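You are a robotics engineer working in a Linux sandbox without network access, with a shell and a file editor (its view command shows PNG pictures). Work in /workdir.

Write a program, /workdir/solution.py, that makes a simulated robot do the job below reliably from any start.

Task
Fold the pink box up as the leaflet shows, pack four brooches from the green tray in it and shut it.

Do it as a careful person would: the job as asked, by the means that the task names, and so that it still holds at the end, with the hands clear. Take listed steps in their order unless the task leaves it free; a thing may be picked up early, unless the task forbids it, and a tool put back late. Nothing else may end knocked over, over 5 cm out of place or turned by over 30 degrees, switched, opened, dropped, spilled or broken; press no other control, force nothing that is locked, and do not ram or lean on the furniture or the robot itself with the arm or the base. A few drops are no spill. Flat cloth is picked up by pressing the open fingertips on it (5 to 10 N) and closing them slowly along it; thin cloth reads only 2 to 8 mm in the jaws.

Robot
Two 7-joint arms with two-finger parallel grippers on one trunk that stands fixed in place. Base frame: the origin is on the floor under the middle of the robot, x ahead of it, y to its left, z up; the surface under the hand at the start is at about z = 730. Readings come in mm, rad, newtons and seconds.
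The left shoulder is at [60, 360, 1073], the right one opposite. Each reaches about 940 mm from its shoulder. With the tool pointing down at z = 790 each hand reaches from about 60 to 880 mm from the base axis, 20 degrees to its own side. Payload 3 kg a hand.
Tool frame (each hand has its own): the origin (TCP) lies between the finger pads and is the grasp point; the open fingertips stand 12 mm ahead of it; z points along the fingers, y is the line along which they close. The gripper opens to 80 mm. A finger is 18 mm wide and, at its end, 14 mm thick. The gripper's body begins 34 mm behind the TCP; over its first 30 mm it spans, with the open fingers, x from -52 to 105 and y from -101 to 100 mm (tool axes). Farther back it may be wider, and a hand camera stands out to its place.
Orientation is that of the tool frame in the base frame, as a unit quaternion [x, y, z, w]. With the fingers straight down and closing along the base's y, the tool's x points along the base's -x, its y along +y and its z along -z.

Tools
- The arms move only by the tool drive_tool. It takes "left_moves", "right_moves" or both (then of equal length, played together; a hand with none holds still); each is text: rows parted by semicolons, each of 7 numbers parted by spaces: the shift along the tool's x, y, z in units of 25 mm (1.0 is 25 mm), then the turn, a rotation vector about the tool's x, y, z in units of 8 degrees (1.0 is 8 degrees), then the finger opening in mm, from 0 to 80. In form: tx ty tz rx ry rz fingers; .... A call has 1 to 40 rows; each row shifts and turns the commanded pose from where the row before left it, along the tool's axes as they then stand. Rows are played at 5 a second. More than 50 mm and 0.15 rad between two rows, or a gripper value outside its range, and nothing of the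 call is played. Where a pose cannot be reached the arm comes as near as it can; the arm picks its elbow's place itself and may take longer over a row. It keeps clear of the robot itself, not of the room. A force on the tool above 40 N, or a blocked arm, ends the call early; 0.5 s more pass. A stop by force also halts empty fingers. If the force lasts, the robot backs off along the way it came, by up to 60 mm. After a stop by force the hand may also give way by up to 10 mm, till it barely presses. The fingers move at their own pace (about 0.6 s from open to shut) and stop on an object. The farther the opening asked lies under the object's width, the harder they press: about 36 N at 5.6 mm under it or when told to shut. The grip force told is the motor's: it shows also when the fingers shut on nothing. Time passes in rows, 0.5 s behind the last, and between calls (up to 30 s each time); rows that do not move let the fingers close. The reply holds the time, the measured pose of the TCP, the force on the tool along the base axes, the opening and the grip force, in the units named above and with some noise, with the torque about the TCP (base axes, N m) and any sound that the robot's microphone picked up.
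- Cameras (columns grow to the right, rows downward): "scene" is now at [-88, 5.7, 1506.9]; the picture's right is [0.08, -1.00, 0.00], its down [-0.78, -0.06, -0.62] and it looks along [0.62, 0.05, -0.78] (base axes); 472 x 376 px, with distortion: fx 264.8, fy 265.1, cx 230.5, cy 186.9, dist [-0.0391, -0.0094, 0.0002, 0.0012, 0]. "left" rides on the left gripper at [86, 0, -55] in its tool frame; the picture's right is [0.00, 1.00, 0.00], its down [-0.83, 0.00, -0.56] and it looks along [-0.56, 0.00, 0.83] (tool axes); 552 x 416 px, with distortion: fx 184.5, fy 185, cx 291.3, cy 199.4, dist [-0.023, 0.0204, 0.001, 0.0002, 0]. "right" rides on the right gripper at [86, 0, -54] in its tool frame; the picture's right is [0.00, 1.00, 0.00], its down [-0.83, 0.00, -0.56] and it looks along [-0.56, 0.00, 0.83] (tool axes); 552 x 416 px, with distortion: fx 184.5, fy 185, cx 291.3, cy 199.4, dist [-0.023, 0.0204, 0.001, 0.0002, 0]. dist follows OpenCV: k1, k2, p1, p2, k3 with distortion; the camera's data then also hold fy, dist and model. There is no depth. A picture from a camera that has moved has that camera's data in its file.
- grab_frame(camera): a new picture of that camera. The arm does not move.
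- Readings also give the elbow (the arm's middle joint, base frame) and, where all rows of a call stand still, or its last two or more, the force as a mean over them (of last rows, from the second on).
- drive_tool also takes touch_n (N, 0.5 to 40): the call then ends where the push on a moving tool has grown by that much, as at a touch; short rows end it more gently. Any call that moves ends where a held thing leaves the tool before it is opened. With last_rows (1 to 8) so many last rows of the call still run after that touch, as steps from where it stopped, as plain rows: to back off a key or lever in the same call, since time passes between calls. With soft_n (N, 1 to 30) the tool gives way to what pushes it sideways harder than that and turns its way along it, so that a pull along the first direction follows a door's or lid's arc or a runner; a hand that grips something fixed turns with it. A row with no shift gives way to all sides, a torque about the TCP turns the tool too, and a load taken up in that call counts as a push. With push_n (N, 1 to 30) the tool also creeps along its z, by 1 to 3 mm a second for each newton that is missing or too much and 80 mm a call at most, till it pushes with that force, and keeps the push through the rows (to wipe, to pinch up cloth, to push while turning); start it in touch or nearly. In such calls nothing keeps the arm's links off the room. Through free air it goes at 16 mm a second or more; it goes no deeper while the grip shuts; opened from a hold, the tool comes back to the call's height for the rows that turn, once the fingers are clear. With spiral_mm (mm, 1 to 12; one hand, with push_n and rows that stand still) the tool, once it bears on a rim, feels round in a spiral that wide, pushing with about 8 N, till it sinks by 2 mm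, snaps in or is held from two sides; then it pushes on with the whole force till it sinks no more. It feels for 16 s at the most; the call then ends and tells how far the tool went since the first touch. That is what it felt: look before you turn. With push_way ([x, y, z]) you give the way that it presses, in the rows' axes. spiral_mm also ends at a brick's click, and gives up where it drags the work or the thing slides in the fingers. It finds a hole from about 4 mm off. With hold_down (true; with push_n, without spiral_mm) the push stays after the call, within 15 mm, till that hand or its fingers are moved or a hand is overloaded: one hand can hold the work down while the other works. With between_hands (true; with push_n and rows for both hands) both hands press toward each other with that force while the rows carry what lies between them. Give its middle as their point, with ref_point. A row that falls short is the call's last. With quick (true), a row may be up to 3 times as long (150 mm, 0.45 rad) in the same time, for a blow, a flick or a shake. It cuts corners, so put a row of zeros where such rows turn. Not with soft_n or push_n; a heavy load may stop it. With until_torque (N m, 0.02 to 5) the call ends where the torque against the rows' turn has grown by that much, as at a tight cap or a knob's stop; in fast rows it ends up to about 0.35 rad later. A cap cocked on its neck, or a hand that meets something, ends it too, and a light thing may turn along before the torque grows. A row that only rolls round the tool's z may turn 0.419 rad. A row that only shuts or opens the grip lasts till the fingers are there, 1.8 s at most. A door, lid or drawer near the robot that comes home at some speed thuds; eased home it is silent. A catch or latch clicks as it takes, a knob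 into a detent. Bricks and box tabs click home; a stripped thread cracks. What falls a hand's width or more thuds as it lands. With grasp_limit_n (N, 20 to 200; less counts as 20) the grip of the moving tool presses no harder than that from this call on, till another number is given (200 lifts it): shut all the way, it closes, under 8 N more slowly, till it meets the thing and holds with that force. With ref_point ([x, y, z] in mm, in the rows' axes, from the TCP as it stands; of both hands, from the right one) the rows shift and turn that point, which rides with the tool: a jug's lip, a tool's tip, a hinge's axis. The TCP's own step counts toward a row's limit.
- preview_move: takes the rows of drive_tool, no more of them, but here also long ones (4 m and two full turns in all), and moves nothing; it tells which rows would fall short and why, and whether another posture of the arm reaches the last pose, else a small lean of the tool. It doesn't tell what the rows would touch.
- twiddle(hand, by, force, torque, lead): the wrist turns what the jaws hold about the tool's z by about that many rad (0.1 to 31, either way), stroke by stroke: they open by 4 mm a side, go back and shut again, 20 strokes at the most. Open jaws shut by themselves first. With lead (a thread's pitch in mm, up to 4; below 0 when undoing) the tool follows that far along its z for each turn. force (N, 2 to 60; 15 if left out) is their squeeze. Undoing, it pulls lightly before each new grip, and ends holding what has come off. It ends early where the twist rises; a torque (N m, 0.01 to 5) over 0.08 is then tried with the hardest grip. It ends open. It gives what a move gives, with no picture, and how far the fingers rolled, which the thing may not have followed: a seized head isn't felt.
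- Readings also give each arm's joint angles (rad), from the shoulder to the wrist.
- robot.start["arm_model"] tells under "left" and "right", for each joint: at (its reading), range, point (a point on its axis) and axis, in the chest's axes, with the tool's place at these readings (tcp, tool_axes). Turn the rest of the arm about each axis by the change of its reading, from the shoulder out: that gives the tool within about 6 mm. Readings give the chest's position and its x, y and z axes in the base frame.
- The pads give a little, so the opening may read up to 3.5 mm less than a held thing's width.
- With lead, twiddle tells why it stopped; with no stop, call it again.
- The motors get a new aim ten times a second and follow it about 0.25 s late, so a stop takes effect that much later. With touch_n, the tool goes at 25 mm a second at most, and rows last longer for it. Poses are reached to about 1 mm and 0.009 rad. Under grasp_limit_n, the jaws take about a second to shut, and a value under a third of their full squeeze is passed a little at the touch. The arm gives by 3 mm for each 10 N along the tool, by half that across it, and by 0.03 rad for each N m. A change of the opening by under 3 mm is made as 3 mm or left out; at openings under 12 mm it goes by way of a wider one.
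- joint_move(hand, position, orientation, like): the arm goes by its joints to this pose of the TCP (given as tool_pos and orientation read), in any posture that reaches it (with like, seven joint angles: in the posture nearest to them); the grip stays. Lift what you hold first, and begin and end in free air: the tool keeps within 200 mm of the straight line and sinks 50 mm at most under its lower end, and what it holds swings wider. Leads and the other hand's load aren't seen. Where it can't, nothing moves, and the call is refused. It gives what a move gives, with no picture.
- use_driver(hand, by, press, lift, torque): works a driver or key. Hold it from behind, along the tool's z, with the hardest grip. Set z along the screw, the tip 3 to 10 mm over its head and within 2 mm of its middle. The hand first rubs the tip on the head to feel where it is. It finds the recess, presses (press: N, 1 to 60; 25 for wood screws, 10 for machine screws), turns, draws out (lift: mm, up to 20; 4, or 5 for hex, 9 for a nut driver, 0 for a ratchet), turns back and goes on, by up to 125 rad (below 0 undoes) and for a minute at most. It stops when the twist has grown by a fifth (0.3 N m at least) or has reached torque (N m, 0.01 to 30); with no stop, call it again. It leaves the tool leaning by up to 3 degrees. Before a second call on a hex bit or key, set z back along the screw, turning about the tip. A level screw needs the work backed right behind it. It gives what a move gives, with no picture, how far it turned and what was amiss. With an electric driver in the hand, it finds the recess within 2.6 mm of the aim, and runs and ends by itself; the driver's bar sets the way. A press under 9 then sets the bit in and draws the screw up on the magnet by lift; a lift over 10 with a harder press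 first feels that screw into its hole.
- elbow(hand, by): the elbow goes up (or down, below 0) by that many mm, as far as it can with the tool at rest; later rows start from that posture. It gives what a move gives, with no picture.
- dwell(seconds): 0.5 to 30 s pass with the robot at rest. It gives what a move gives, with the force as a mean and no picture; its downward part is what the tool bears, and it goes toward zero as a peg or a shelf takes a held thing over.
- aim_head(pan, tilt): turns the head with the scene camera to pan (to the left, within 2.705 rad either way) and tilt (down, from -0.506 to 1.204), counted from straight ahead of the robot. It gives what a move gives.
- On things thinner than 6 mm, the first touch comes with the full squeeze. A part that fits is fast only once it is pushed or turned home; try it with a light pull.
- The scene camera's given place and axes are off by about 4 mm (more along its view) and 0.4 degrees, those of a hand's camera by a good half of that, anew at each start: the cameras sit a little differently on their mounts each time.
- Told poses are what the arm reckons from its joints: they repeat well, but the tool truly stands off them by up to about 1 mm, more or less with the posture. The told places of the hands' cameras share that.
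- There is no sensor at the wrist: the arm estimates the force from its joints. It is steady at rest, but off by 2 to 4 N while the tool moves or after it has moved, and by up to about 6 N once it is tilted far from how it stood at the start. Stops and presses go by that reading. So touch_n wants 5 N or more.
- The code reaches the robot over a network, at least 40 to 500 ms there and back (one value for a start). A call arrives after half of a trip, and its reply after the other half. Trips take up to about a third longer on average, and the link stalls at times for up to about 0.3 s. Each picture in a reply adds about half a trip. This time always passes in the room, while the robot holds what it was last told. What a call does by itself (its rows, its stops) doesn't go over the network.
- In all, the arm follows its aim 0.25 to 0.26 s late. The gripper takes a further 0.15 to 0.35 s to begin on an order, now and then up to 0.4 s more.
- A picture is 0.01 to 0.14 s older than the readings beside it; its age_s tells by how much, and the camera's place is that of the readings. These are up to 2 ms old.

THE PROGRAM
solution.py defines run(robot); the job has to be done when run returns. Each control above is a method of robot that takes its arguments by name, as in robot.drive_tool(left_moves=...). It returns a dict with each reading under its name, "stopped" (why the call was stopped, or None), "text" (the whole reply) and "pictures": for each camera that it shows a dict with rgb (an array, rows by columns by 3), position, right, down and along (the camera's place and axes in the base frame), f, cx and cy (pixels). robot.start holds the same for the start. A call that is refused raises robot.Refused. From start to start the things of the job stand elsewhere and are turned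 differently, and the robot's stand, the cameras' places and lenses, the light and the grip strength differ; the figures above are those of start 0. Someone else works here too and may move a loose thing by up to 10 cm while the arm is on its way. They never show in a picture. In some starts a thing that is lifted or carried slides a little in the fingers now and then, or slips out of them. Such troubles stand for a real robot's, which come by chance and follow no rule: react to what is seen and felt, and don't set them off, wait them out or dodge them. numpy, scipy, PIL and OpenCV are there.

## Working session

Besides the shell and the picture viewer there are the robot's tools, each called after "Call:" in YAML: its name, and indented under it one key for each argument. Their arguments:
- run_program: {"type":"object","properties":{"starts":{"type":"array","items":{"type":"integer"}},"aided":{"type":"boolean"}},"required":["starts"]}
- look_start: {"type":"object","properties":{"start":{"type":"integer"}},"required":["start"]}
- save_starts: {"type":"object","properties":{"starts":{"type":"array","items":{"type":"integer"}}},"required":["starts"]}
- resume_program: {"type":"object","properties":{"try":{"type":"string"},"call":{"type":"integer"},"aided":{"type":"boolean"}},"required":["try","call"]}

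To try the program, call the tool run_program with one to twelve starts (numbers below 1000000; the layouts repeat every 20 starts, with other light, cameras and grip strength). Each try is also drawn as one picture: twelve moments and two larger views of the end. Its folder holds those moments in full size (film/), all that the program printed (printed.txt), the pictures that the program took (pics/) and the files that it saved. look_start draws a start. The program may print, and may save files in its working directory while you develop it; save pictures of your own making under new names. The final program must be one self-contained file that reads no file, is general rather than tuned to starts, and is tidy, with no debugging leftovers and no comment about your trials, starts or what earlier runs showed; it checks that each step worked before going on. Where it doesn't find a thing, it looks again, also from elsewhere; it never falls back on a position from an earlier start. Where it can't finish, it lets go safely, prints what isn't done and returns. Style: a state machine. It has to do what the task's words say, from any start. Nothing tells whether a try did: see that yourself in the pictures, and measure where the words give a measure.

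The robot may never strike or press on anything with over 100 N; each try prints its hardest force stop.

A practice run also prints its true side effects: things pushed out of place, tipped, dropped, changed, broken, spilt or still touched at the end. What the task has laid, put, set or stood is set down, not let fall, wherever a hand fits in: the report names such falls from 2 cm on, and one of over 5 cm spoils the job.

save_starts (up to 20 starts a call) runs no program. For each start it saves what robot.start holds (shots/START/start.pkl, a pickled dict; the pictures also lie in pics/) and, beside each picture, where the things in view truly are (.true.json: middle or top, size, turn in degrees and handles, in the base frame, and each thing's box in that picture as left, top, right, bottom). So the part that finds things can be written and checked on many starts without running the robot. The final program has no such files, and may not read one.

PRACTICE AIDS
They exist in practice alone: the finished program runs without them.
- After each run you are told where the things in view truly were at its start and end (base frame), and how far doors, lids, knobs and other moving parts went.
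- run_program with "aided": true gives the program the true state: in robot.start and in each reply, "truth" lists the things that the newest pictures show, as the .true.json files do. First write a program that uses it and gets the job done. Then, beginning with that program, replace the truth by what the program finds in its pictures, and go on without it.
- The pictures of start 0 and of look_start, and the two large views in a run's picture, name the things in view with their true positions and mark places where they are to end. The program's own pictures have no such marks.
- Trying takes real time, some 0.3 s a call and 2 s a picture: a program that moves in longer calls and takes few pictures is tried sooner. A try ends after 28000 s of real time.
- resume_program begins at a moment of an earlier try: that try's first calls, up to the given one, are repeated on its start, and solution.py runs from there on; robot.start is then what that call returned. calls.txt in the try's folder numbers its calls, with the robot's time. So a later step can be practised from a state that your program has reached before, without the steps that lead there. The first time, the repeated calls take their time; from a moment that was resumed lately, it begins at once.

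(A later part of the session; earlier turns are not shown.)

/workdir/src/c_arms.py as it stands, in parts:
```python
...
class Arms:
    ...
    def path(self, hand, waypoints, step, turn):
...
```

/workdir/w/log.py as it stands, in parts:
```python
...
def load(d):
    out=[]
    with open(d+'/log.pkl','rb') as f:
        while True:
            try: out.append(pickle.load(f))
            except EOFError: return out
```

Call:
run_program:
  starts: [14,17,13,1]
  aided: true

```text
start 14: the program ran to its end; ended at 28 s after 19 calls; force stops 0; side effects: none; picture: runs/058_start14/film.png
truly, at the start (base frame, mm): pink box middle [668.0, 213.0, 731.0], turned 11.0 degrees; brooch middle [640.0, -199.0, 746.0], turned 139.0 degrees; pink box inside top [667.0, 215.0, 733.0], turned 11.0 degrees; brooch middle [602.0, -264.0, 746.0], turned 179.0 degrees; brooch middle [576.0, -161.0, 746.0], turned 59.0 degrees; brooch middle [537.0, -225.0, 746.0], turned 99.0 degrees; green tray middle [589.0, -213.0, 735.0], turned -121.0 degrees; pink box left back ear middle [546.0, 287.0, 731.0], turned to 0.0 degrees (shut 90.0, open 0.0); pink box left side middle [563.0, 193.0, 731.0], turned to -0.0 degrees (shut 90.0, open 0.0); pink box back wall middle [650.0, 308.0, 731.0], turned to -0.0 degrees (shut 90.0, open 0.0); pink box left lid wing middle [538.0, 382.0, 731.0], turned to 0.0 degrees (shut 90.0, open 0.0); pink box lid middle [632.0, 397.0, 731.0], turned to 0.0 degrees (shut 90.0, open 0.0); pink box left front ear middle [582.0, 97.0, 731.0], turned to -0.0 degrees (shut 90.0, open 0.0); pink box right back ear middle [754.0, 327.0, 731.0], turned to 0.0 degrees (shut 90.0, open 0.0); pink box front wall middle [686.0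, 119.0, 731.0], turned to -0.0 degrees (shut 90.0, open 0.0); pink box right side middle [772.0, 233.0, 731.0], turned to -0.0 degrees (shut 90.0, open 0.0)
truly, at the end (base frame, mm): pink box middle [668.0, 213.0, 731.0], turned 11.0 degrees; brooch middle [640.0, -199.0, 746.0], turned 139.0 degrees; pink box inside top [667.0, 215.0, 733.0], turned 11.0 degrees; brooch middle [602.0, -264.0, 746.0], turned 179.0 degrees; brooch middle [576.0, -161.0, 746.0], turned 59.0 degrees; brooch middle [537.0, -225.0, 746.0], turned 99.0 degrees; pink box back wall middle [650.0, 308.0, 731.0], turned to -0.0 degrees (shut 90.0, open 0.0); pink box left back ear middle [546.0, 287.0, 731.0], turned to 0.0 degrees (shut 90.0, open 0.0); pink box right back ear middle [754.0, 327.0, 731.0], turned to 0.0 degrees (shut 90.0, open 0.0); green tray middle [589.0, -213.0, 735.0], turned -121.0 degrees; pink box lid middle [632.0, 397.0, 731.0], turned to 0.0 degrees (shut 90.0, open 0.0); pink box left side middle [563.0, 193.0, 731.0], turned to -0.0 degrees (shut 90.0, open 0.0); pink box right side middle [772.0, 233.0, 731.0], turned to -0.0 degrees (shut 90.0, open 0.0); pink box left lid wing middle [538.0, 382.0, 731.0], turned to 0.0 degrees (shut 90.0, open 0.0); pink box right lid wing middle [726.0, 418.0, 731.0], turned to 0.0 degrees (shut 90.0, open 0.0); pink box front wall middle [686.0, 119.0, 731.0], turned to -0.0 degrees (shut 90.0, open 0.0)
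truly, parts that move: pink box left back ear turns from 90 (shut) to 0 (open) degrees: 0 at the start, 0 to 0 on the way, 0 at the end; pink box left side turns from 90 (shut) to 0 (open) degrees: -0 at the start, -0 to -0 on the way, -0 at the end; pink box back wall turns from 90 (shut) to 0 (open) degrees: -0 at the start, -0 to -0 on the way, -0 at the end; pink box left lid wing turns from 90 (shut) to 0 (open) degrees: 0 at the start, 0 to 0 on the way, 0 at the end; pink box lid turns from 90 (shut) to 0 (open) degrees: 0 at the start, 0 to 0 on the way, 0 at the end; pink box left front ear turns from 90 (shut) to 0 (open) degrees: -0 at the start, -0 to -0 on the way, -0 at the end; pink box right back ear turns from 90 (shut) to 0 (open) degrees: 0 at the start, 0 to 0 on the way, 0 at the end; pink box front wall turns from 90 (shut) to 0 (open) degrees: -0 at the start, -0 to -0 on the way, -0 at the end
calibrate: the left hand fell short
survey: the left hand fell short
survey: the left hand fell short
survey: the left hand fell short
survey: the left hand fell short
Not done: the box is not folded up; only 0 of 4 brooches are packed; the lid is not shut
{'scene': array([0., 0., 0., 0., 0., 0.]), 'right': array([0., 0., 0., 0., 0., 0.]), 'left': array([0., 0., 0., 0., 0., 0.])} 430.0

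start 17: the program ran to its end; ended at 27 s after 19 calls; force stops 0; side effects: none; picture: runs/058_start17/film.png
truly, at the start (base frame, mm): pink box middle [526.0, 114.0, 731.0], turned -5.0 degrees; brooch middle [626.0, -287.0, 746.0], turned 38.0 degrees; pink box inside top [526.0, 115.0, 733.0], turned -5.0 degrees; brooch middle [676.0, -232.0, 746.0], turned -42.0 degrees; brooch middle [570.0, -237.0, 746.0], turned 78.0 degrees; brooch middle [620.0, -181.0, 746.0], turned -2.0 degrees; green tray middle [623.0, -234.0, 735.0], turned 138.0 degrees; pink box right side middle [631.0, 104.0, 731.0], turned to -0.0 degrees (shut 90.0, open 0.0); box leaflet middle [878.0, 152.0, 863.0], turned -95.0 degrees; pink box right back ear middle [640.0, 199.0, 731.0], turned to 0.0 degrees (shut 90.0, open 0.0); pink box right front ear middle [622.0, 7.0, 731.0], turned to -0.0 degrees (shut 90.0, open 0.0); pink box back wall middle [534.0, 210.0, 731.0], turned to -0.0 degrees (shut 90.0, open 0.0); pink box right lid wing middle [638.0, 294.0, 731.0], turned to 0.0 degrees (shut 90.0, open 0.0); pink box front wall middle [517.0, 18.0, 731.0], turned to -0.0 degrees (shut 90.0, open 0.0); pink box wall top middle [514.0, -10.0, 731.0], turned to -0.0 degrees (shut 90.0, open 0.0); pink box lid middle [543.0, 300.0, 731.0], turned to 0.0 degrees (shut 90.0, open 0.0)
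truly, at the end (base frame, mm): pink box middle [526.0, 114.0, 731.0], turned -5.0 degrees; brooch middle [626.0, -287.0, 746.0], turned 38.0 degrees; pink box inside top [526.0, 115.0, 733.0], turned -5.0 degrees; brooch middle [676.0, -232.0, 746.0], turned -42.0 degrees; brooch middle [570.0, -237.0, 746.0], turned 78.0 degrees; brooch middle [620.0, -181.0, 746.0], turned -2.0 degrees; pink box back wall middle [534.0, 210.0, 731.0], turned to -0.0 degrees (shut 90.0, open 0.0); pink box left back ear middle [429.0, 219.0, 731.0], turned to 0.0 degrees (shut 90.0, open 0.0); pink box right back ear middle [640.0, 199.0, 731.0], turned to 0.0 degrees (shut 90.0, open 0.0); pink box lid middle [543.0, 300.0, 731.0], turned to 0.0 degrees (shut 90.0, open 0.0); pink box left side middle [420.0, 123.0, 731.0], turned to -0.0 degrees (shut 90.0, open 0.0); pink box right side middle [631.0, 104.0, 731.0], turned to -0.0 degrees (shut 90.0, open 0.0); green tray middle [623.0, -234.0, 735.0], turned 138.0 degrees; pink box left lid wing middle [448.0, 312.0, 731.0], turned to 0.0 degrees (shut 90.0, open 0.0); pink box right lid wing middle [638.0, 294.0, 731.0], turned to 0.0 degrees (shut 90.0, open 0.0); pink box front wall middle [517.0, 18.0, 731.0], turned to -0.0 degrees (shut 90.0, open 0.0)
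truly, parts that move: pink box right side turns from 90 (shut) to 0 (open) degrees: -0 at the start, -0 to -0 on the way, -0 at the end; pink box right back ear turns from 90 (shut) to 0 (open) degrees: 0 at the start, 0 to 0 on the way, 0 at the end; pink box right front ear turns from 90 (shut) to 0 (open) degrees: -0 at the start, -0 to -0 on the way, -0 at the end; pink box back wall turns from 90 (shut) to 0 (open) degrees: -0 at the start, -0 to -0 on the way, -0 at the end; pink box right lid wing turns from 90 (shut) to 0 (open) degrees: 0 at the start, 0 to 0 on the way, 0 at the end; pink box front wall turns from 90 (shut) to 0 (open) degrees: -0 at the start, -0 to -0 on the way, -0 at the end; pink box wall top turns from 90 (shut) to 0 (open) degrees: -0 at the start, -0 to -0 on the way, -0 at the end; pink box lid turns from 90 (shut) to 0 (open) degrees: 0 at the start, 0 to 0 on the way, 0 at the end
calibrate: the left hand fell short
survey: the left hand fell short
survey: the left hand fell short
survey: the left hand fell short
survey: the left hand fell short
Not done: the box is not folded up; only 0 of 4 brooches are packed; the lid is not shut
{'scene': array([0., 0., 0., 0., 0., 0.]), 'right': array([0., 0., 0., 0., 0., 0.]), 'left': array([0., 0., 0., 0., 0., 0.])} 388.0

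start 13: the program ran to its end; ended at 31 s after 19 calls; force stops 0; side effects: none; picture: runs/058_start13/film.png
truly, at the start (base frame, mm): pink box middle [552.0, 282.0, 731.0], turned 9.0 degrees; brooch middle [594.0, -96.0, 746.0], turned 163.0 degrees; pink box inside top [552.0, 284.0, 733.0], turned 9.0 degrees; brooch middle [616.0, 7.0, 746.0], turned -157.0 degrees; brooch middle [553.0, -33.0, 746.0], turned 123.0 degrees; brooch middle [657.0, -56.0, 746.0], turned -117.0 degrees; pink box left side middle [447.0, 266.0, 731.0], turned to -0.0 degrees (shut 90.0, open 0.0); pink box left back ear middle [433.0, 360.0, 731.0], turned to 0.0 degrees (shut 90.0, open 0.0); pink box left front ear middle [463.0, 169.0, 731.0], turned to -0.0 degrees (shut 90.0, open 0.0); pink box back wall middle [537.0, 377.0, 731.0], turned to -0.0 degrees (shut 90.0, open 0.0); pink box front wall middle [567.0, 187.0, 731.0], turned to -0.0 degrees (shut 90.0, open 0.0); pink box wall top middle [572.0, 159.0, 731.0], turned to -0.0 degrees (shut 90.0, open 0.0); green tray middle [606.0, -44.0, 735.0], turned -57.0 degrees; pink box inner wall middle [576.0, 132.0, 731.0], turned to 0.0 degrees (shut 90.0, open 0.0); pink box left lid wing middle [428.0, 455.0, 731.0], turned to 0.0 degrees (shut 90.0, open 0.0); pink box right side middle [657.0, 299.0, 731.0], turned to -0.0 degrees (shut 90.0, open 0.0)
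truly, at the end (base frame, mm): pink box middle [552.0, 282.0, 731.0], turned 9.0 degrees; brooch middle [594.0, -96.0, 746.0], turned 163.0 degrees; pink box inside top [552.0, 284.0, 733.0], turned 9.0 degrees; brooch middle [616.0, 7.0, 746.0], turned -157.0 degrees; brooch middle [553.0, -33.0, 746.0], turned 123.0 degrees; brooch middle [657.0, -56.0, 746.0], turned -117.0 degrees; pink box back wall middle [537.0, 377.0, 731.0], turned to -0.0 degrees (shut 90.0, open 0.0); green tray middle [606.0, -44.0, 735.0], turned -57.0 degrees; pink box left back ear middle [433.0, 360.0, 731.0], turned to 0.0 degrees (shut 90.0, open 0.0); pink box right back ear middle [642.0, 393.0, 731.0], turned to 0.0 degrees (shut 90.0, open 0.0); pink box left side middle [447.0, 266.0, 731.0], turned to -0.0 degrees (shut 90.0, open 0.0); pink box right side middle [657.0, 299.0, 731.0], turned to -0.0 degrees (shut 90.0, open 0.0); pink box lid middle [523.0, 467.0, 731.0], turned to 0.0 degrees (shut 90.0, open 0.0); pink box left lid wing middle [428.0, 455.0, 731.0], turned to 0.0 degrees (shut 90.0, open 0.0); pink box front wall middle [567.0, 187.0, 731.0], turned to -0.0 degrees (shut 90.0, open 0.0); pink box right lid wing middle [617.0, 485.0, 731.0], turned to 0.0 degrees (shut 90.0, open 0.0)
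truly, parts that move: pink box left side turns from 90 (shut) to 0 (open) degrees: -0 at the start, -0 to -0 on the way, -0 at the end; pink box left back ear turns from 90 (shut) to 0 (open) degrees: 0 at the start, 0 to 0 on the way, 0 at the end; pink box left front ear turns from 90 (shut) to 0 (open) degrees: -0 at the start, -0 to -0 on the way, -0 at the end; pink box back wall turns from 90 (shut) to 0 (open) degrees: -0 at the start, -0 to -0 on the way, -0 at the end; pink box front wall turns from 90 (shut) to 0 (open) degrees: -0 at the start, -0 to -0 on the way, -0 at the end; pink box wall top turns from 90 (shut) to 0 (open) degrees: -0 at the start, -0 to -0 on the way, -0 at the end; pink box inner wall turns from 90 (shut) to 0 (open) degrees: 0 at the start, 0 to 0 on the way, 0 at the end; pink box left lid wing turns from 90 (shut) to 0 (open) degrees: 0 at the start, 0 to 0 on the way, 0 at the end
calibrate: the left hand fell short
survey: the left hand fell short
survey: the left hand fell short
survey: the left hand fell short
survey: the left hand fell short
Not done: the box is not folded up; only 0 of 4 brooches are packed; the lid is not shut
{'scene': array([0., 0., 0., 0., 0., 0.]), 'right': array([0., 0., 0., 0., 0., 0.]), 'left': array([0., 0., 0., 0., 0., 0.])} 332.0

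start 1: the program ran to its end; ended at 410 s after 217 calls; force stops 2, the hardest at 48 N; side effects: none; picture: runs/058_start1/film.png
truly, at the start (base frame, mm): pink box middle [528.0, 312.0, 731.0], turned -12.0 degrees; brooch middle [597.0, -114.0, 746.0], turned -174.0 degrees; pink box inside top [528.0, 313.0, 733.0], turned -12.0 degrees; brooch middle [664.0, -31.0, 746.0], turned -54.0 degrees; brooch middle [589.0, -40.0, 746.0], turned -94.0 degrees; brooch middle [672.0, -106.0, 746.0], turned -134.0 degrees; pink box right side middle [632.0, 290.0, 731.0], turned to -0.0 degrees (shut 90.0, open 0.0); pink box right back ear middle [651.0, 384.0, 731.0], turned to 0.0 degrees (shut 90.0, open 0.0); pink box right front ear middle [613.0, 195.0, 731.0], turned to -0.0 degrees (shut 90.0, open 0.0); box leaflet middle [823.0, 365.0, 863.0], turned -89.0 degrees; pink box front wall middle [509.0, 217.0, 731.0], turned to -0.0 degrees (shut 90.0, open 0.0); pink box back wall middle [547.0, 406.0, 731.0], turned to -0.0 degrees (shut 90.0, open 0.0); green tray middle [631.0, -73.0, 735.0], turned 6.0 degrees; pink box wall top middle [503.0, 190.0, 731.0], turned to -0.0 degrees (shut 90.0, open 0.0); pink box inner wall middle [498.0, 163.0, 731.0], turned to 0.0 degrees (shut 90.0, open 0.0); pink box left side middle [424.0, 333.0, 731.0], turned to -0.0 degrees (shut 90.0, open 0.0)
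truly, at the end (base frame, mm): pink box middle [458.0, 321.0, 732.0], turned 0.0 degrees; brooch middle [597.0, -114.0, 746.0], turned -174.0 degrees; pink box inside top [458.0, 322.0, 733.0], turned 0.0 degrees; brooch middle [664.0, -31.0, 746.0], turned -54.0 degrees; brooch middle [589.0, -40.0, 746.0], turned -94.0 degrees; brooch middle [672.0, -106.0, 746.0], turned -134.0 degrees; pink box right back ear middle [521.0, 389.0, 763.0], turned to 88.7 degrees (shut 90.0, open 0.0); pink box left back ear middle [396.0, 389.0, 763.0], turned to 91.1 degrees (shut 90.0, open 0.0); pink box right side middle [547.0, 320.0, 755.0], turned to 72.5 degrees (shut 90.0, open 0.0); pink box back wall middle [459.0, 417.0, 732.0], turned to -0.0 degrees (shut 90.0, open 0.0); pink box right lid wing middle [555.0, 510.0, 732.0], turned to 0.6 degrees (shut 90.0, open 0.0); pink box inner wall middle [458.0, 224.0, 800.0], turned to 1.5 degrees (shut 90.0, open 0.0); pink box lid middle [459.0, 508.0, 732.0], turned to -0.0 degrees (shut 90.0, open 0.0); pink box right front ear middle [520.0, 244.0, 763.0], turned to 74.0 degrees (shut 90.0, open 0.0); pink box left side middle [369.0, 321.0, 755.0], turned to 72.2 degrees (shut 90.0, open 0.0); pink box wall top middle [458.0, 219.0, 773.0], turned to 47.9 degrees (shut 90.0, open 0.0)
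truly, parts that move: pink box right side turns from 90 (shut) to 0 (open) degrees: -0 at the start, -0 to 140.6 on the way, 72.5 at the end; pink box right back ear turns from 90 (shut) to 0 (open) degrees: 0 at the start, -11.2 to 172 on the way, 88.7 at the end; pink box right front ear turns from 90 (shut) to 0 (open) degrees: -0 at the start, -11.2 to 145.2 on the way, 74 at the end; pink box front wall turns from 90 (shut) to 0 (open) degrees: -0 at the start, -0.2 to 90.5 on the way, 51.4 at the end; pink box back wall turns from 90 (shut) to 0 (open) degrees: -0 at the start, -0 to 1.2 on the way, -0 at the end; pink box wall top turns from 90 (shut) to 0 (open) degrees: -0 at the start, -0.1 to 87.4 on the way, 47.9 at the end; pink box inner wall turns from 90 (shut) to 0 (open) degrees: 0 at the start, 0 to 12.3 on the way, 1.5 at the end; pink box left side turns from 90 (shut) to 0 (open) degrees: -0 at the start, -0 to 140.7 on the way, 72.2 at the end
[12 t23] slide_blank m-1.0 a-1.00 true 528 312 y-12 err -0.7 -1.4 0.7 |
[22 t37] slide_blank m0.0 a0.93 true 456 262 y-5 err -1.0 -1.5 -0.3 |
[32 t48] fold_side 1 m0.0 a0.92 true 439 250 y-2 err -0.1 -1.5 -0.3 |
[56 t93] fold_side -1 m0.0 a0.89 true 438 251 y-1 err -0.6 -0.7 0.4 | fs 71/72
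[81 t139] fold_ear 1 -1 m0.0 a0.95 true 440 252 y-2 err -0.6 -0.9 0.1 | fs 71/72 ns 72/72
[93 t161] fold_ear 1 1 m0.0 a0.92 true 437 253 y-2 err 0.1 -1.0 0.2 | fs 71/72 ffe 79/73 ns 72/71
[107 t186] fold_ear -1 -1 m0.0 a0.91 true 438 255 y-2 err -0.3 -0.8 -0.4 | fs 71/72 fbe 89/90 ffe 79/73 ns 72/71
[119 t208] fold_ear -1 1 m0.0 a0.91 true 441 258 y-2 err -0.8 -1.0 0.1 | fs 71/72 fbe 89/89 ffe 79/73 ns 72/72 nfe 76/74
[133 t233] lock_front m0.0 a0.90 true 441 260 y-1 err -0.5 -0.4 -0.2 | fs 71/72 fbe 89/89 ffe 79/72 ns 72/72 nbe 89/92 nfe 76/74
   roll opening 2.5
   roll opening 2.5
   roll opening 2.5
   roll opening 2.5
lock_front: the inner wall did not come upright
[160 t288] lock_front m0.0 a0.91 true 456 263 y-3 err -0.6 -0.6 -0.1 | fw 6/1 wt -8/0 iw -3/0 fs 71/72 fbe 89/89 ffe 79/74 ns 72/72 nbe 89/91 nfe 76/74
lock_front: stopped in row 6 (right hand): the force on the tool passed its limit at 44 N (the readings are from after the stop); the commanded pose is now the measured one
[183 t334] slide_box m0.6 a0.51 true 458 321 y0 err -1.5 -60.2 -0.9 | base 3/0 fw 100/51 wt 26/48 iw 16/2 bw 6/-0 lid -10/-0 fs 75/72 fw 102/1 fbe -2/89 ffe 95/74 ns 78/72 nw 104/1 nbe -2/91 nfe 90/74
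slide_box: the box has been moved
assess: the box is not where it was
survey: the box or the tray is not in sight
survey: the box or the tray is not in sight
survey: the box or the tray is not in sight
survey: the box or the tray is not in sight
Not done: the box is not folded up; only 0 of 4 brooches are packed; the lid is not shut
{'scene': array([0., 0., 0., 0., 0., 0.]), 'right': array([ 0.6,  0.5,  0.2, -0.1,  0. ,  0.3]), 'left': array([1.4, 0.5, 2.9, 0.1, 0.2, 0.1])} 332.0
```

```bash
cd /workdir; cut -c1-260 runs/058_start17/calls.txt | head -30; cat w/log.py; cat w/tr.py; python3 - <<'E'
import sys; sys.path.insert(0,'w')
from log import load
import numpy as np
np.set_printoptions(precision=2,suppress=True,linewidth=200)
for r in ('058_start17','058_start14','058_start13','058_start1'):
    L=load('runs/'+r)
    print(r)
    for a,m in L[:13]:
        if m['call']=='drive_tool':
            print(m['n'], a['t'], np.array(a['left_tool_pos']), np.array(a['left_orientation']), np.array(a['left_joint angles']), a['stopped'], a['text'][:200].replace('\n',' ') if m['n'] in (9,10,11) else '')
E
```

```text
1 0.2 s grab_frame
2 4.0 s drive_tool
3 6.5 s drive_tool
4 6.6 s grab_frame
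5 9.7 s drive_tool
6 9.7 s grab_frame
7 17.1 s drive_tool
8 17.2 s grab_frame
9 18.3 s drive_tool
10 19.3 s drive_tool
11 20.6 s drive_tool
12 21.4 s drive_tool
13 22.3 s drive_tool
14 23.0 s drive_tool
15 23.8 s drive_tool
16 24.6 s drive_tool
17 25.3 s drive_tool
18 26.1 s drive_tool
19 26.9 s drive_tool
import pickle,sys,glob
def load(d):
    out=[]
    with open(d+'/log.pkl','rb') as f:
        while True:
            try: out.append(pickle.load(f))
            except EOFError: return out
from dev import *
# tr.py run from to hand keys
R=Run(sys.argv[1]); a0,a1=int(sys.argv[2]),int(sys.argv[3]); hands=sys.argv[4]; keys=[k for k in PANELS if (''.join(w[0] for w in k.split()) if ' ' in k else k) in sys.argv[5:]]
f=lambda v:'['+' '.join('%.1f'%x for x in v)+']'
for i in range(a0,min(a1+1,len(R.L))):
    a,m=R.L[i]
    if m['call']=='grab_frame': print(i+1,'pic'); continue
    B=R.box(i); s='%d'%(i+1)
    for h in ('left','right'):
        if h[0] in hands:
            Q=Rotation.from_quat(a[h+'_orientation']).as_matrix()
            s+=' %s %s F%s o%.1f'%(h[0],f(B.to_box(vec(*a[h+'_tool_pos'])+12*Q[:,2])),f(vec(*a[h+'_contact_force'])@B.axes),a[h+'_opening'])
    if a.get('truth') is not None:
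        T=R.true(i); s+=' | %.0f %.0f %.0f '%(*B.to_box(T.origin)[:2],T['yaw']-B['yaw'])+' '.join('%.0f'%T[k] for k in keys)
    print(s,(a['stopped'] or '')[:50],'click'*a['text'].count('click'))
058_start17
2 4.0 [552.6 411.6 952.3] [0.74 0.67 0.   0.  ] [-0.04  0.02 -0.07  2.39  0.    0.73 -1.77] None 
3 6.5 [552.8 411.1 952.2] [0.74 0.67 0.   0.  ] [-0.04  0.02 -0.07  2.39 -0.    0.73 -1.76] None 
5 9.7 [552.8 411.2 952.2] [0.74 0.67 0.   0.  ] [-0.04  0.02 -0.07  2.39 -0.    0.73 -1.76] None 
7 17.1 [531.9 181.7 952.8] [-0.67  0.74 -0.   -0.  ] [-1.09  1.25  1.67  2.25 -1.25  1.44 -3.65] None 
9 18.3 [531.4 181.8 952. ] [-0.65  0.76 -0.    0.  ] [-0.99  1.72  1.83  2.23 -1.54  1.86 -3.64] None t: 18.3 left_tool_pos: [531.4, 181.8, 952.0] left_orientation: [-0.65, 0.76, -0.001, 0.002] left_contact_force: [1.1, 2.3, 0.8] left_moment: [-0.31, 0.1, -0.01] left_opening: 0.0 left_grip_force: 21.7
10 19.3 [531.4 181.9 952.1] [-0.65  0.76  0.    0.  ] [-0.99  1.72  1.83  2.23 -1.54  1.87 -3.64] None t: 19.3 left_tool_pos: [531.4, 181.9, 952.1] left_orientation: [-0.651, 0.759, 0.0, 0.003] left_contact_force: [0.6, 3.0, 0.8] left_moment: [-0.37, 0.07, -0.04] left_opening: 0.0 left_grip_force: 22.2
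11 20.6 [530.  182.  952.8] [-0.65  0.76  0.    0.  ] [-1.    1.72  1.83  2.24 -1.54  1.86 -3.64] None t: 20.6 left_tool_pos: [530.0, 182.0, 952.8] left_orientation: [-0.651, 0.759, 0.0, 0.003] left_contact_force: [0.9, 2.4, -0.9] left_moment: [-0.3, 0.1, -0.08] left_opening: 80.2 left_grip_force: 0.0 
12 21.4 [530.  182.1 952.8] [-0.65  0.76  0.    0.  ] [-1.    1.72  1.83  2.24 -1.54  1.86 -3.64] None 
13 22.3 [529.1 182.1 953.3] [-0.65  0.76  0.    0.  ] [-1.    1.72  1.83  2.24 -1.54  1.86 -3.64] None 
058_start14
2 3.7 [610.4 502.  952.8] [0.64 0.77 0.   0.  ] [-0.2   0.21 -0.05  2.13  0.02  0.81 -1.65] None 
3 6.3 [610.2 501.9 952.7] [0.64 0.77 0.   0.  ] [-0.2   0.21 -0.05  2.13  0.02  0.8  -1.64] None 
5 9.5 [610.3 502.1 952.5] [0.64 0.77 0.   0.  ] [-0.2   0.21 -0.05  2.13  0.02  0.8  -1.64] None 
7 15.9 [655.  275.5 952. ] [ 0.77 -0.64 -0.    0.  ] [-1.03  1.45  1.69  1.89 -1.42  1.64 -3.64] None 
9 16.9 [655.1 275.7 952. ] [ 0.77 -0.64 -0.    0.  ] [-1.02  1.53  1.73  1.89 -1.48  1.71 -3.64] None t: 16.9 left_tool_pos: [655.1, 275.7, 952.0] left_orientation: [0.77, -0.638, -0.001, 0.001] left_contact_force: [1.1, -0.3, -0.7] left_moment: [0.07, 0.16, -0.05] left_opening: 0.0 left_grip_force: 1
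10 18.7 [654.6 276.1 952.2] [ 0.77 -0.64  0.    0.  ] [-1.01  1.55  1.74  1.89 -1.49  1.73 -3.64] None t: 18.7 left_tool_pos: [654.6, 276.1, 952.2] left_orientation: [0.77, -0.638, 0.0, 0.002] left_contact_force: [1.2, -0.2, -0.1] left_moment: [0.16, 0.11, 0.0] left_opening: 0.0 left_grip_force: 17.5 l
11 20.0 [655.1 277.1 952.1] [ 0.77 -0.64 -0.    0.  ] [-1.01  1.55  1.74  1.89 -1.49  1.73 -3.64] None t: 20.0 left_tool_pos: [655.1, 277.1, 952.1] left_orientation: [0.77, -0.638, -0.001, 0.003] left_contact_force: [0.7, -0.2, -0.3] left_moment: [-0.07, 0.07, -0.14] left_opening: 79.9 left_grip_force:
12 20.8 [655.1 277.  952.1] [ 0.77 -0.64 -0.    0.  ] [-1.01  1.55  1.74  1.89 -1.49  1.73 -3.64] None 
13 21.7 [655.  276.9 952. ] [ 0.77 -0.64 -0.    0.  ] [-1.01  1.55  1.74  1.89 -1.49  1.73 -3.64] None 
058_start13
2 4.2 [507.1 574.9 952.1] [0.65 0.76 0.   0.  ] [-0.03  0.02 -0.42  2.38  0.02  0.74 -1.87] None 
3 7.2 [507.4 573.6 951.4] [ 0.65  0.76  0.   -0.  ] [-0.03  0.02 -0.42  2.39  0.01  0.74 -1.86] None 
5 10.8 [507.3 573.7 951.5] [ 0.65  0.76  0.   -0.  ] [-0.03  0.02 -0.42  2.39  0.01  0.74 -1.86] None 
7 19.5 [543.4 346.  951.9] [ 0.76 -0.65  0.   -0.  ] [-1.38  1.73  1.82  2.3  -1.52  1.86 -3.64] None 
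9 20.8 [543.2 346.  952.1] [ 0.76 -0.65  0.   -0.  ] [-1.38  1.72  1.82  2.3  -1.52  1.86 -3.64] None t: 20.8 left_tool_pos: [543.2, 346.0, 952.1] left_orientation: [0.761, -0.649, 0.0, -0.003] left_contact_force: [1.1, 0.2, 1.1] left_moment: [-0.03, 0.08, -0.05] left_opening: 0.0 left_grip_force: 25.
10 22.0 [543.3 346.1 952. ] [ 0.76 -0.65  0.   -0.  ] [-1.38  1.72  1.82  2.3  -1.52  1.86 -3.64] None t: 22.0 left_tool_pos: [543.3, 346.1, 952.0] left_orientation: [0.761, -0.649, 0.0, -0.003] left_contact_force: [1.2, 0.0, 1.0] left_moment: [-0.04, 0.09, -0.09] left_opening: 0.0 left_grip_force: 24.
11 23.4 [542.8 345.7 951.9] [ 0.76 -0.65  0.   -0.  ] [-1.38  1.72  1.82  2.3  -1.52  1.86 -3.64] None t: 23.4 left_tool_pos: [542.8, 345.7, 951.9] left_orientation: [0.761, -0.649, 0.0, -0.001] left_contact_force: [1.8, -0.7, 0.8] left_moment: [0.04, 0.17, -0.08] left_opening: 80.0 left_grip_force: 0.
12 24.3 [543.  345.6 952. ] [ 0.76 -0.65  0.   -0.  ] [-1.38  1.72  1.82  2.3  -1.52  1.86 -3.64] None 
13 25.3 [542.2 345.  952.8] [ 0.76 -0.65  0.   -0.  ] [-1.38  1.72  1.82  2.3  -1.51  1.86 -3.64] None 
058_start1
2 4.5 [589.3 605.9 951.9] [ 0.78  0.63 -0.    0.  ] [-0.34  0.25 -0.09  2.07  0.03  0.83 -2.24] None 
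3 7.2 [589.5 605.4 952.2] [ 0.78  0.63  0.   -0.  ] [-0.34  0.25 -0.09  2.07  0.03  0.83 -2.23] None 
5 10.5 [589.6 605.4 952.1] [ 0.78  0.63 -0.    0.  ] [-0.34  0.25 -0.09  2.07  0.03  0.83 -2.23] None 
7 16.1 [542.3 380.4 952.3] [-0.63  0.78  0.    0.  ] [ 0.03 -0.02 -0.07  2.43 -0.01  0.73  1.33] None 
9 19.3 [532.4 381.9 953. ] [0.1  0.99 0.   0.  ] [ 0.05 -0.04 -0.1   2.46 -0.01  0.72 -0.25] None t: 19.3 left_tool_pos: [532.4, 381.9, 953.0] left_orientation: [0.105, 0.994, 0.002, 0.001] left_contact_force: [1.1, -0.7, 0.8] left_moment: [0.2, -0.1, -0.16] left_opening: 0.0 left_grip_force: 24.9
11 22.6 [537.5 360.6 951.6] [0.78 0.63 0.   0.  ] [ 0.1  -0.03 -0.1   2.45 -0.01  0.72 -1.78] None t: 22.6 left_tool_pos: [537.5, 360.6, 951.6] left_orientation: [0.778, 0.629, 0.001, 0.0] left_contact_force: [0.4, 0.2, 1.9] left_moment: [0.0, -0.12, 0.08] left_opening: 0.0 left_grip_force: 25.0 le
13 26.5 [564.  492.9 815.4] [ 0.76  0.62 -0.16  0.13] [-0.22  0.47 -0.13  2.13  0.56  0.86 -2.55] None 
```

View /workdir/runs/058_start1/film.png

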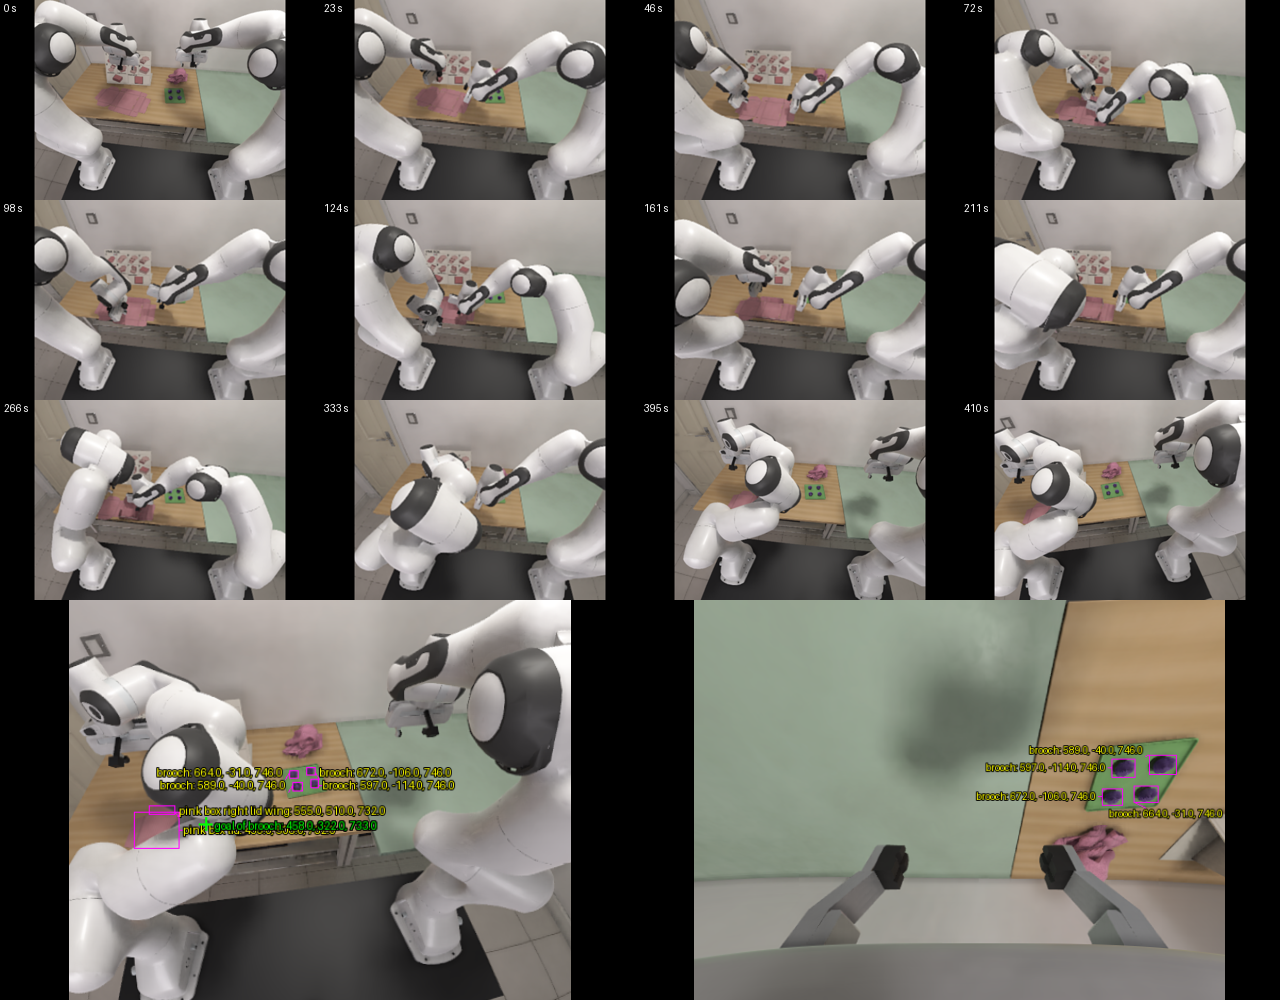

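```bash
cd /workdir/w; python3 tr.py 058_start1 133 185 lr fw wt iw fs ns ffe nfe; python3 - <<'E'
from log import load
import numpy as np
np.set_printoptions(precision=2,suppress=True,linewidth=200)
for r in ('058_start1','051_start5'):
    L=load('../runs/'+r)
    print(r)
    for i,(a,m) in enumerate(L):
        if m['call']=='grab_frame' and L[i-1][1]['call']=='grab_frame':
            a=L[i-2][0]
            print(m['n'], np.array(a['left_joint angles']), np.array(a['left_elbow']).round(), np.array(a['right_joint angles']),np.array(a['right_elbow']).round())
E
```

```text
134 l [81.1 36.0 83.3] F[0.2 -0.4 1.6] o30.0 r [41.9 -207.9 68.6] F[0.7 -0.9 -0.7] o0.0 | 1 0 0 0 -0 0 72 1 72 72 74  
135 pic
136 l [82.3 35.2 22.7] F[0.4 -2.1 2.8] o30.0 r [41.7 -204.9 13.4] F[0.7 0.0 0.4] o0.0 | -22 11 -5 0 -0 0 56 1 72 72 74  
137 l [82.5 35.6 26.1] F[-0.7 -1.9 10.2] o2.5 r [41.5 -205.0 13.6] F[1.3 -0.2 -0.3] o0.0 | 1 2 1 0 -0 0 90 1 72 72 74  
138 l [82.1 35.2 42.6] F[0.1 -1.3 2.3] o2.5 r [41.5 -201.1 2.6] F[1.0 -0.8 0.5] o0.0 | 1 2 0 0 -0 0 84 1 72 72 74  
139 l [82.2 35.1 42.4] F[-0.2 -1.1 2.2] o2.5 r [41.1 -188.9 2.1] F[0.8 -0.7 0.2] o0.0 | 1 2 0 0 -0 0 84 1 72 72 74  
140 l [82.6 34.3 26.1] F[-0.3 -2.8 14.3] o2.5 r [42.0 -174.3 37.2] F[0.2 -0.5 -0.5] o0.0 | 1 1 0 0 0 0 90 1 72 72 74  
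141 l [82.7 34.4 26.1] F[0.1 -3.5 13.6] o2.5 r [41.9 -111.3 82.8] F[1.0 -0.3 -1.6] o0.0 | 1 2 0 0 0 0 90 1 72 72 74  
142 l [82.7 34.5 26.1] F[-0.2 -3.2 14.1] o2.5 r [41.7 -86.3 75.6] F[0.1 -0.8 0.0] o0.0 | 1 2 0 0 0 0 90 1 72 72 74  
143 l [82.7 34.5 26.1] F[-1.0 -2.3 14.7] o2.5 r [41.7 -56.5 44.4] F[1.7 -1.2 0.4] o37.0 | 1 2 0 0 0 0 90 1 83 72 74  
144 l [82.0 149.8 119.5] F[-1.3 -3.0 2.6] o29.7 r [41.9 -56.3 44.3] F[1.0 -0.9 0.5] o37.0 | 1 2 0 0 0 0 74 1 84 72 74  
145 l [82.0 149.7 119.4] F[-1.4 -2.9 2.6] o29.7 r [41.7 -55.3 31.3] F[1.3 0.3 0.2] o37.0 | 1 2 0 0 0 0 72 1 84 72 74  
146 l [82.0 149.7 119.4] F[-1.5 -3.0 2.8] o29.7 r [42.0 -59.1 16.0] F[0.2 -0.2 0.2] o30.0 | 1 2 0 0 0 0 72 1 83 72 74  
147 l [82.0 149.7 119.4] F[-1.5 -3.0 2.8] o29.7 r [42.0 -68.9 14.8] F[2.3 0.5 -1.0] o2.5 | 3 -1 -1 0 0 0 71 1 90 72 74  
148 l [81.9 149.7 119.5] F[-1.6 -3.0 2.8] o29.7 r [41.1 -62.5 12.1] F[0.4 -1.2 5.1] o21.6 | 2 1 -1 0 0 0 72 1 85 72 74  
149 l [82.0 149.7 119.4] F[-1.4 -3.0 2.8] o29.7 r [42.2 -67.7 11.4] F[1.9 0.6 3.0] o2.5 | 6 3 -2 1 0 0 73 1 88 72 74  
150 l [82.0 149.7 119.4] F[-1.5 -2.8 2.7] o29.7 r [41.4 -62.9 9.7] F[1.7 -0.3 -0.2] o21.6 | 9 5 -2 1 0 0 76 1 89 72 74  
151 l [81.9 149.7 119.4] F[-0.9 -2.9 2.9] o29.7 r [42.1 -68.2 9.6] F[0.6 1.5 3.4] o2.5 | 11 3 -3 1 0 0 76 1 88 72 74  
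152 l [82.0 149.7 119.4] F[-1.2 -2.6 3.0] o29.7 r [42.1 -62.4 7.5] F[0.4 -1.0 -0.3] o21.6 | 14 4 -2 1 0 0 79 1 89 72 74  
153 l [82.0 149.6 119.4] F[-1.0 -2.6 3.0] o29.7 r [41.9 -69.2 7.4] F[0.8 -0.9 0.7] o2.5 | 15 2 -2 1 0 0 79 1 88 72 74  
154 l [82.0 149.7 119.4] F[-1.0 -2.6 2.8] o29.7 r [41.3 -63.0 7.6] F[-0.2 -1.8 0.0] o21.6 | 15 4 -2 1 0 0 78 1 88 72 74  
155 l [82.0 149.7 119.4] F[-1.1 -2.7 3.0] o29.7 r [41.3 -63.1 7.7] F[0.0 -1.5 -0.3] o69.7 | 15 4 -2 1 0 0 78 1 88 72 74  
156 l [82.1 150.1 188.4] F[-0.1 -1.1 1.5] o29.7 r [42.0 -63.2 187.4] F[0.4 -1.0 -0.2] o69.7 | 15 4 -2 1 0 0 72 1 74 72 74  
157 l [82.0 150.0 188.4] F[-0.1 -0.6 1.5] o29.7 r [-19.2 -200.1 160.3] F[-0.1 0.9 -0.5] o0.0 | 15 4 -2 1 0 0 72 1 74 72 74  
158 l [0.3 50.3 210.5] F[-0.7 0.3 1.9] o0.0 r [-19.3 -200.5 160.4] F[1.0 0.2 -0.4] o0.0 | 15 4 -2 1 0 0 72 1 74 72 74  
159 pic
160 pic
161 l [81.8 35.0 84.0] F[-0.6 -1.0 2.0] o30.0 r [41.8 -209.3 68.9] F[0.2 0.0 0.3] o0.0 | 1 1 0 1 0 0 72 1 74 72 74  
162 pic
163 l [82.6 35.4 22.8] F[-0.9 0.1 2.8] o30.0 r [42.3 -203.8 12.8] F[-0.0 0.1 0.6] o0.0 | -4 0 0 0 0 0 70 1 73 72 73  
164 l [82.6 35.5 23.9] F[-0.1 -0.5 4.3] o2.5 r [42.5 -204.1 12.8] F[0.3 0.2 0.7] o0.0 | 2 -0 0 0 0 0 90 1 73 72 73  
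165 l [82.7 35.0 42.9] F[-0.2 -1.5 2.2] o2.5 r [42.4 -200.0 2.0] F[1.3 0.4 -0.3] o0.0 | 2 -0 0 0 0 0 84 1 73 72 73  
166 l [82.5 35.9 43.0] F[-0.5 -1.2 2.0] o2.5 r [42.2 -188.4 2.1] F[-0.0 -1.4 0.7] o0.0 | 2 1 0 -0 0 0 84 1 73 72 73  
167 l [82.6 35.6 24.3] F[-0.2 1.5 8.0] o2.8 r [41.4 -174.2 35.8] F[1.1 -1.5 -2.6] o0.0 | 1 -0 0 14 13 11 88 1 73 72 73  
168 l [82.6 36.4 23.9] F[-1.5 0.8 7.1] o2.5 r [41.9 -111.7 83.3] F[1.4 -3.0 1.0] o0.0 | 1 1 0 51 34 10 90 1 87 72 73  
169 l [82.6 36.0 23.6] F[-1.5 0.0 6.6] o2.5 r [42.3 -85.1 76.9] F[2.4 -3.0 3.3] o0.0 | 1 1 0 57 56 12 90 1 88 72 75  
170 l [82.6 35.7 23.5] F[-1.1 0.2 5.8] o2.5 r [42.6 -54.2 50.4] F[1.2 -1.4 11.8] o38.4 | 2 1 0 90 71 12 90 1 90 81 122  
171 l [82.7 149.8 119.5] F[-1.8 -1.6 1.8] o29.7 r [42.4 -54.1 49.5] F[1.4 -2.1 11.1] o38.4 | 2 1 0 90 72 12 88 1 90 82 123  
172 l [82.3 149.8 120.0] F[-1.4 -1.9 2.2] o29.7 r [43.1 -53.5 44.9] F[-4.0 -8.7 23.4] o37.0 | 2 2 0 90 85 12 89 1 90 92 122  
173 l [82.9 150.2 119.4] F[-1.1 -0.1 1.7] o29.7 r [44.7 -52.9 49.4] F[0.5 -0.5 3.2] o34.2 | 2 3 0 90 84 9 89 1 90 89 116 stopped in row 5 (right hand): the force on the to 
174 l [82.8 150.0 119.6] F[0.2 -1.9 1.5] o29.7 r [46.2 -50.3 49.2] F[0.8 -0.4 4.7] o31.4 | 4 6 1 90 87 8 89 1 90 90 109 stopped in row 6 (right hand): the force on the to 
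175 l [82.9 149.9 188.8] F[-1.1 -1.4 1.5] o29.7 r [45.4 -48.6 184.6] F[0.1 1.4 -1.1] o31.1 | -1 59 3 51 48 2 72 1 74 90 74  
176 l [82.9 149.7 188.9] F[-0.6 -1.1 2.8] o29.7 r [-20.8 -198.5 158.5] F[0.6 -0.9 0.7] o0.0 | -1 59 3 51 48 2 72 1 74 90 74  
177 l [0.0 49.7 210.2] F[0.5 -2.0 3.2] o0.0 r [-21.3 -198.6 158.6] F[-0.2 -0.9 -0.3] o0.0 | -1 59 3 51 48 2 72 1 74 72 74  
178 pic
179 pic
180 l [0.2 49.8 210.2] F[0.4 -2.1 3.3] o0.0 r [-21.1 -198.7 158.7] F[-0.1 -1.1 -0.2] o0.0 | -1 59 3 51 48 2 72 1 74 72 74  
181 l [0.2 49.8 210.2] F[0.3 -2.0 3.2] o0.0 r [-21.1 -198.7 158.6] F[-0.2 -1.5 -0.1] o0.0 | -1 59 3 51 48 2 72 1 74 72 74  
182 pic
183 pic
184 l [-0.2 299.3 209.9] F[0.1 -1.4 2.0] o0.0 r [-30.0 -196.0 158.6] F[0.7 -1.3 -0.4] o0.0 | 1 60 1 51 48 2 72 1 74 72 74  
185 l [-0.2 299.0 210.2] F[0.7 -0.9 2.3] o0.0 r [-0.9 -66.9 79.2] F[0.6 -0.3 0.0] o30.0 | 1 60 1 51 48 2 72 1 74 72 74  
186 pic
058_start1
22 [-0.12 -0.34  0.33  2.76  0.15  0.7  -1.5 ] [  32.  330. 1397.] [-0.35  0.4   1.1   2.45 -0.27  0.28 -0.64] [ 232. -344. 1350.]
32 [-0.18 -0.34  0.39  2.76  0.18  0.71 -1.52] [  31.  323. 1396.] [-0.35  0.41  1.1   2.45 -0.3   0.28 -0.62] [ 235. -346. 1349.]
56 [-0.11 -0.3   0.29  2.73  0.13  0.7  -1.55] [  43.  334. 1398.] [-0.34  0.42  1.09  2.43 -0.39  0.29 -0.51] [ 240. -346. 1345.]
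81 [-0.51 -0.39  0.71  2.73  0.36  0.74 -1.68] [  33.  283. 1389.] [-0.37  0.46  1.11  2.42 -0.46  0.31 -0.48] [ 249. -354. 1339.]
93 [-0.51 -0.38  0.7   2.72  0.36  0.75 -1.71] [  35.  285. 1390.] [-0.35  0.45  1.09  2.43 -0.47  0.28 -0.45] [ 246. -350. 1341.]
107 [-0.67 -0.45  0.88  2.72  0.5   0.78 -1.81] [  29.  254. 1380.] [-0.34  0.44  1.09  2.43 -0.44  0.29 -0.47] [ 244. -347. 1342.]
119 [-0.68 -0.44  0.87  2.72  0.49  0.78 -1.83] [  33.  257. 1382.] [-0.33  0.45  1.09  2.42 -0.45  0.3  -0.44] [ 246. -347. 1341.]
133 [-1.08 -0.86  1.26  2.66  0.95  1.08 -2.16] [  25.  127. 1299.] [-0.31  0.44  1.07  2.4  -0.43  0.31 -0.47] [ 245. -343. 1341.]
160 [-1.13 -0.94  1.28  2.65  1.02  1.15 -2.2 ] [  28.  107. 1277.] [-0.23  0.39  1.    2.4  -0.25  0.29 -0.62] [ 233. -328. 1348.]
179 [-1.21 -0.97  1.33  2.6   1.05  1.18 -2.26] [  46.   98. 1267.] [-0.08  0.36  0.88  2.38 -0.11  0.28 -0.68] [ 224. -310. 1351.]
183 [-1.21 -0.97  1.33  2.6   1.05  1.18 -2.26] [  47.   98. 1267.] [-0.08  0.36  0.88  2.38 -0.11  0.28 -0.68] [ 224. -310. 1351.]
191 [-1.46 -0.91  1.32  2.6   1.01  1.12 -2.46] [ 113.  117. 1284.] [ 0.    0.34  0.8   2.35  0.01  0.31 -0.83] [ 219. -301. 1352.]
195 [-1.46 -0.9   1.32  2.6   1.    1.13 -2.46] [ 114.  117. 1285.] [ 0.    0.34  0.8   2.35  0.01  0.31 -0.83] [ 219. -301. 1352.]
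199 [-1.46 -0.9   1.32  2.6   1.    1.13 -2.46] [ 114.  117. 1285.] [ 0.    0.34  0.8   2.35  0.01  0.31 -0.83] [ 219. -301. 1352.]
051_start5
9 [-0.23 -0.13  0.54  2.54  0.1   0.72 -0.88] [  99.  326. 1395.] [ 0.21  0.49  0.34  1.91  0.28  0.78 -1.72] [ 266. -289. 1316.]
19 [-0.07 -0.26  0.47  2.67  0.17  0.71 -1.31] [  53.  322. 1397.] [ 0.07  0.06  0.66  2.58  0.67  0.35 -1.47] [ 140. -304. 1385.]
29 [-0.04 -0.26  0.43  2.67  0.16  0.71 -1.31] [  54.  325. 1398.] [-0.    0.06  0.72  2.58  0.67  0.37 -1.47] [ 140. -306. 1385.]
39 [-0.   -0.24  0.4   2.67  0.14  0.7  -1.29] [  57.  328. 1398.] [-0.05  0.06  0.77  2.58  0.68  0.36 -1.48] [ 140. -306. 1385.]
63 [-0.04 -0.23  0.41  2.65  0.14  0.71 -1.28] [  63.  327. 1398.] [-0.6   0.22  1.25  2.57  0.28  0.31 -1.23] [ 181. -348. 1376.]
89 [-0.02 -0.26  0.41  2.68  0.15  0.71 -1.21] [  52.  327. 1398.] [-0.65  0.34  1.25  2.54 -0.02  0.34 -1.1 ] [ 211. -377. 1362.]
93 [-0.04 -0.11  0.38  2.53  0.06  0.72 -1.34] [ 103.  331. 1395.] [-0.58  0.3   1.19  2.55  0.02  0.27 -0.97] [ 205. -364. 1366.]
103 [-0.12 -0.27  0.52  2.68  0.19  0.7  -1.33] [  50.  318. 1397.] [-0.76  0.29  1.38  2.61 -0.01  0.27 -0.97] [ 193. -375. 1371.]
113 [-0.18 -0.27  0.58  2.67  0.22  0.72 -1.35] [  49.  312. 1396.] [-0.78  0.33  1.38  2.62 -0.1   0.27 -0.9 ] [ 199. -383. 1368.]
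125 [-0.19 -0.19  0.55  2.6   0.15  0.72 -1.37] [  76.  319. 1397.] [-0.68  0.33  1.29  2.58 -0.12  0.26 -0.85] [ 206. -377. 1365.]
139 [-0.35 -0.23  0.72  2.61  0.23  0.71 -1.44] [  69.  306. 1395.] [-0.7   0.33  1.3   2.58 -0.11  0.27 -0.87] [ 205. -377. 1365.]
151 [-0.31 -0.22  0.68  2.6   0.2   0.72 -1.41] [  71.  309. 1395.] [-0.7   0.32  1.31  2.59 -0.09  0.26 -0.87] [ 203. -376. 1366.]
165 [-0.07 -0.2   0.42  2.62  0.13  0.7  -1.36] [  75.  327. 1398.] [-0.69  0.32  1.3   2.59 -0.08  0.26 -0.88] [ 203. -374. 1366.]
188 [-0.29 -0.25  0.39  2.67  0.14  0.71 -1.63] [  66.  329. 1398.] [-0.66  0.27  1.3   2.59  0.04  0.26 -0.95] [ 193. -363. 1371.]
192 [-0.29 -0.25  0.39  2.67  0.14  0.71 -1.63] [  66.  329. 1398.] [-0.66  0.28  1.3   2.59  0.04  0.26 -0.95] [ 193. -363. 1371.]
196 [-0.29 -0.25  0.39  2.67  0.14  0.71 -1.63] [  66.  329. 1398.] [-0.66  0.28  1.3   2.59  0.04  0.26 -0.95] [ 193. -363. 1371.]
```

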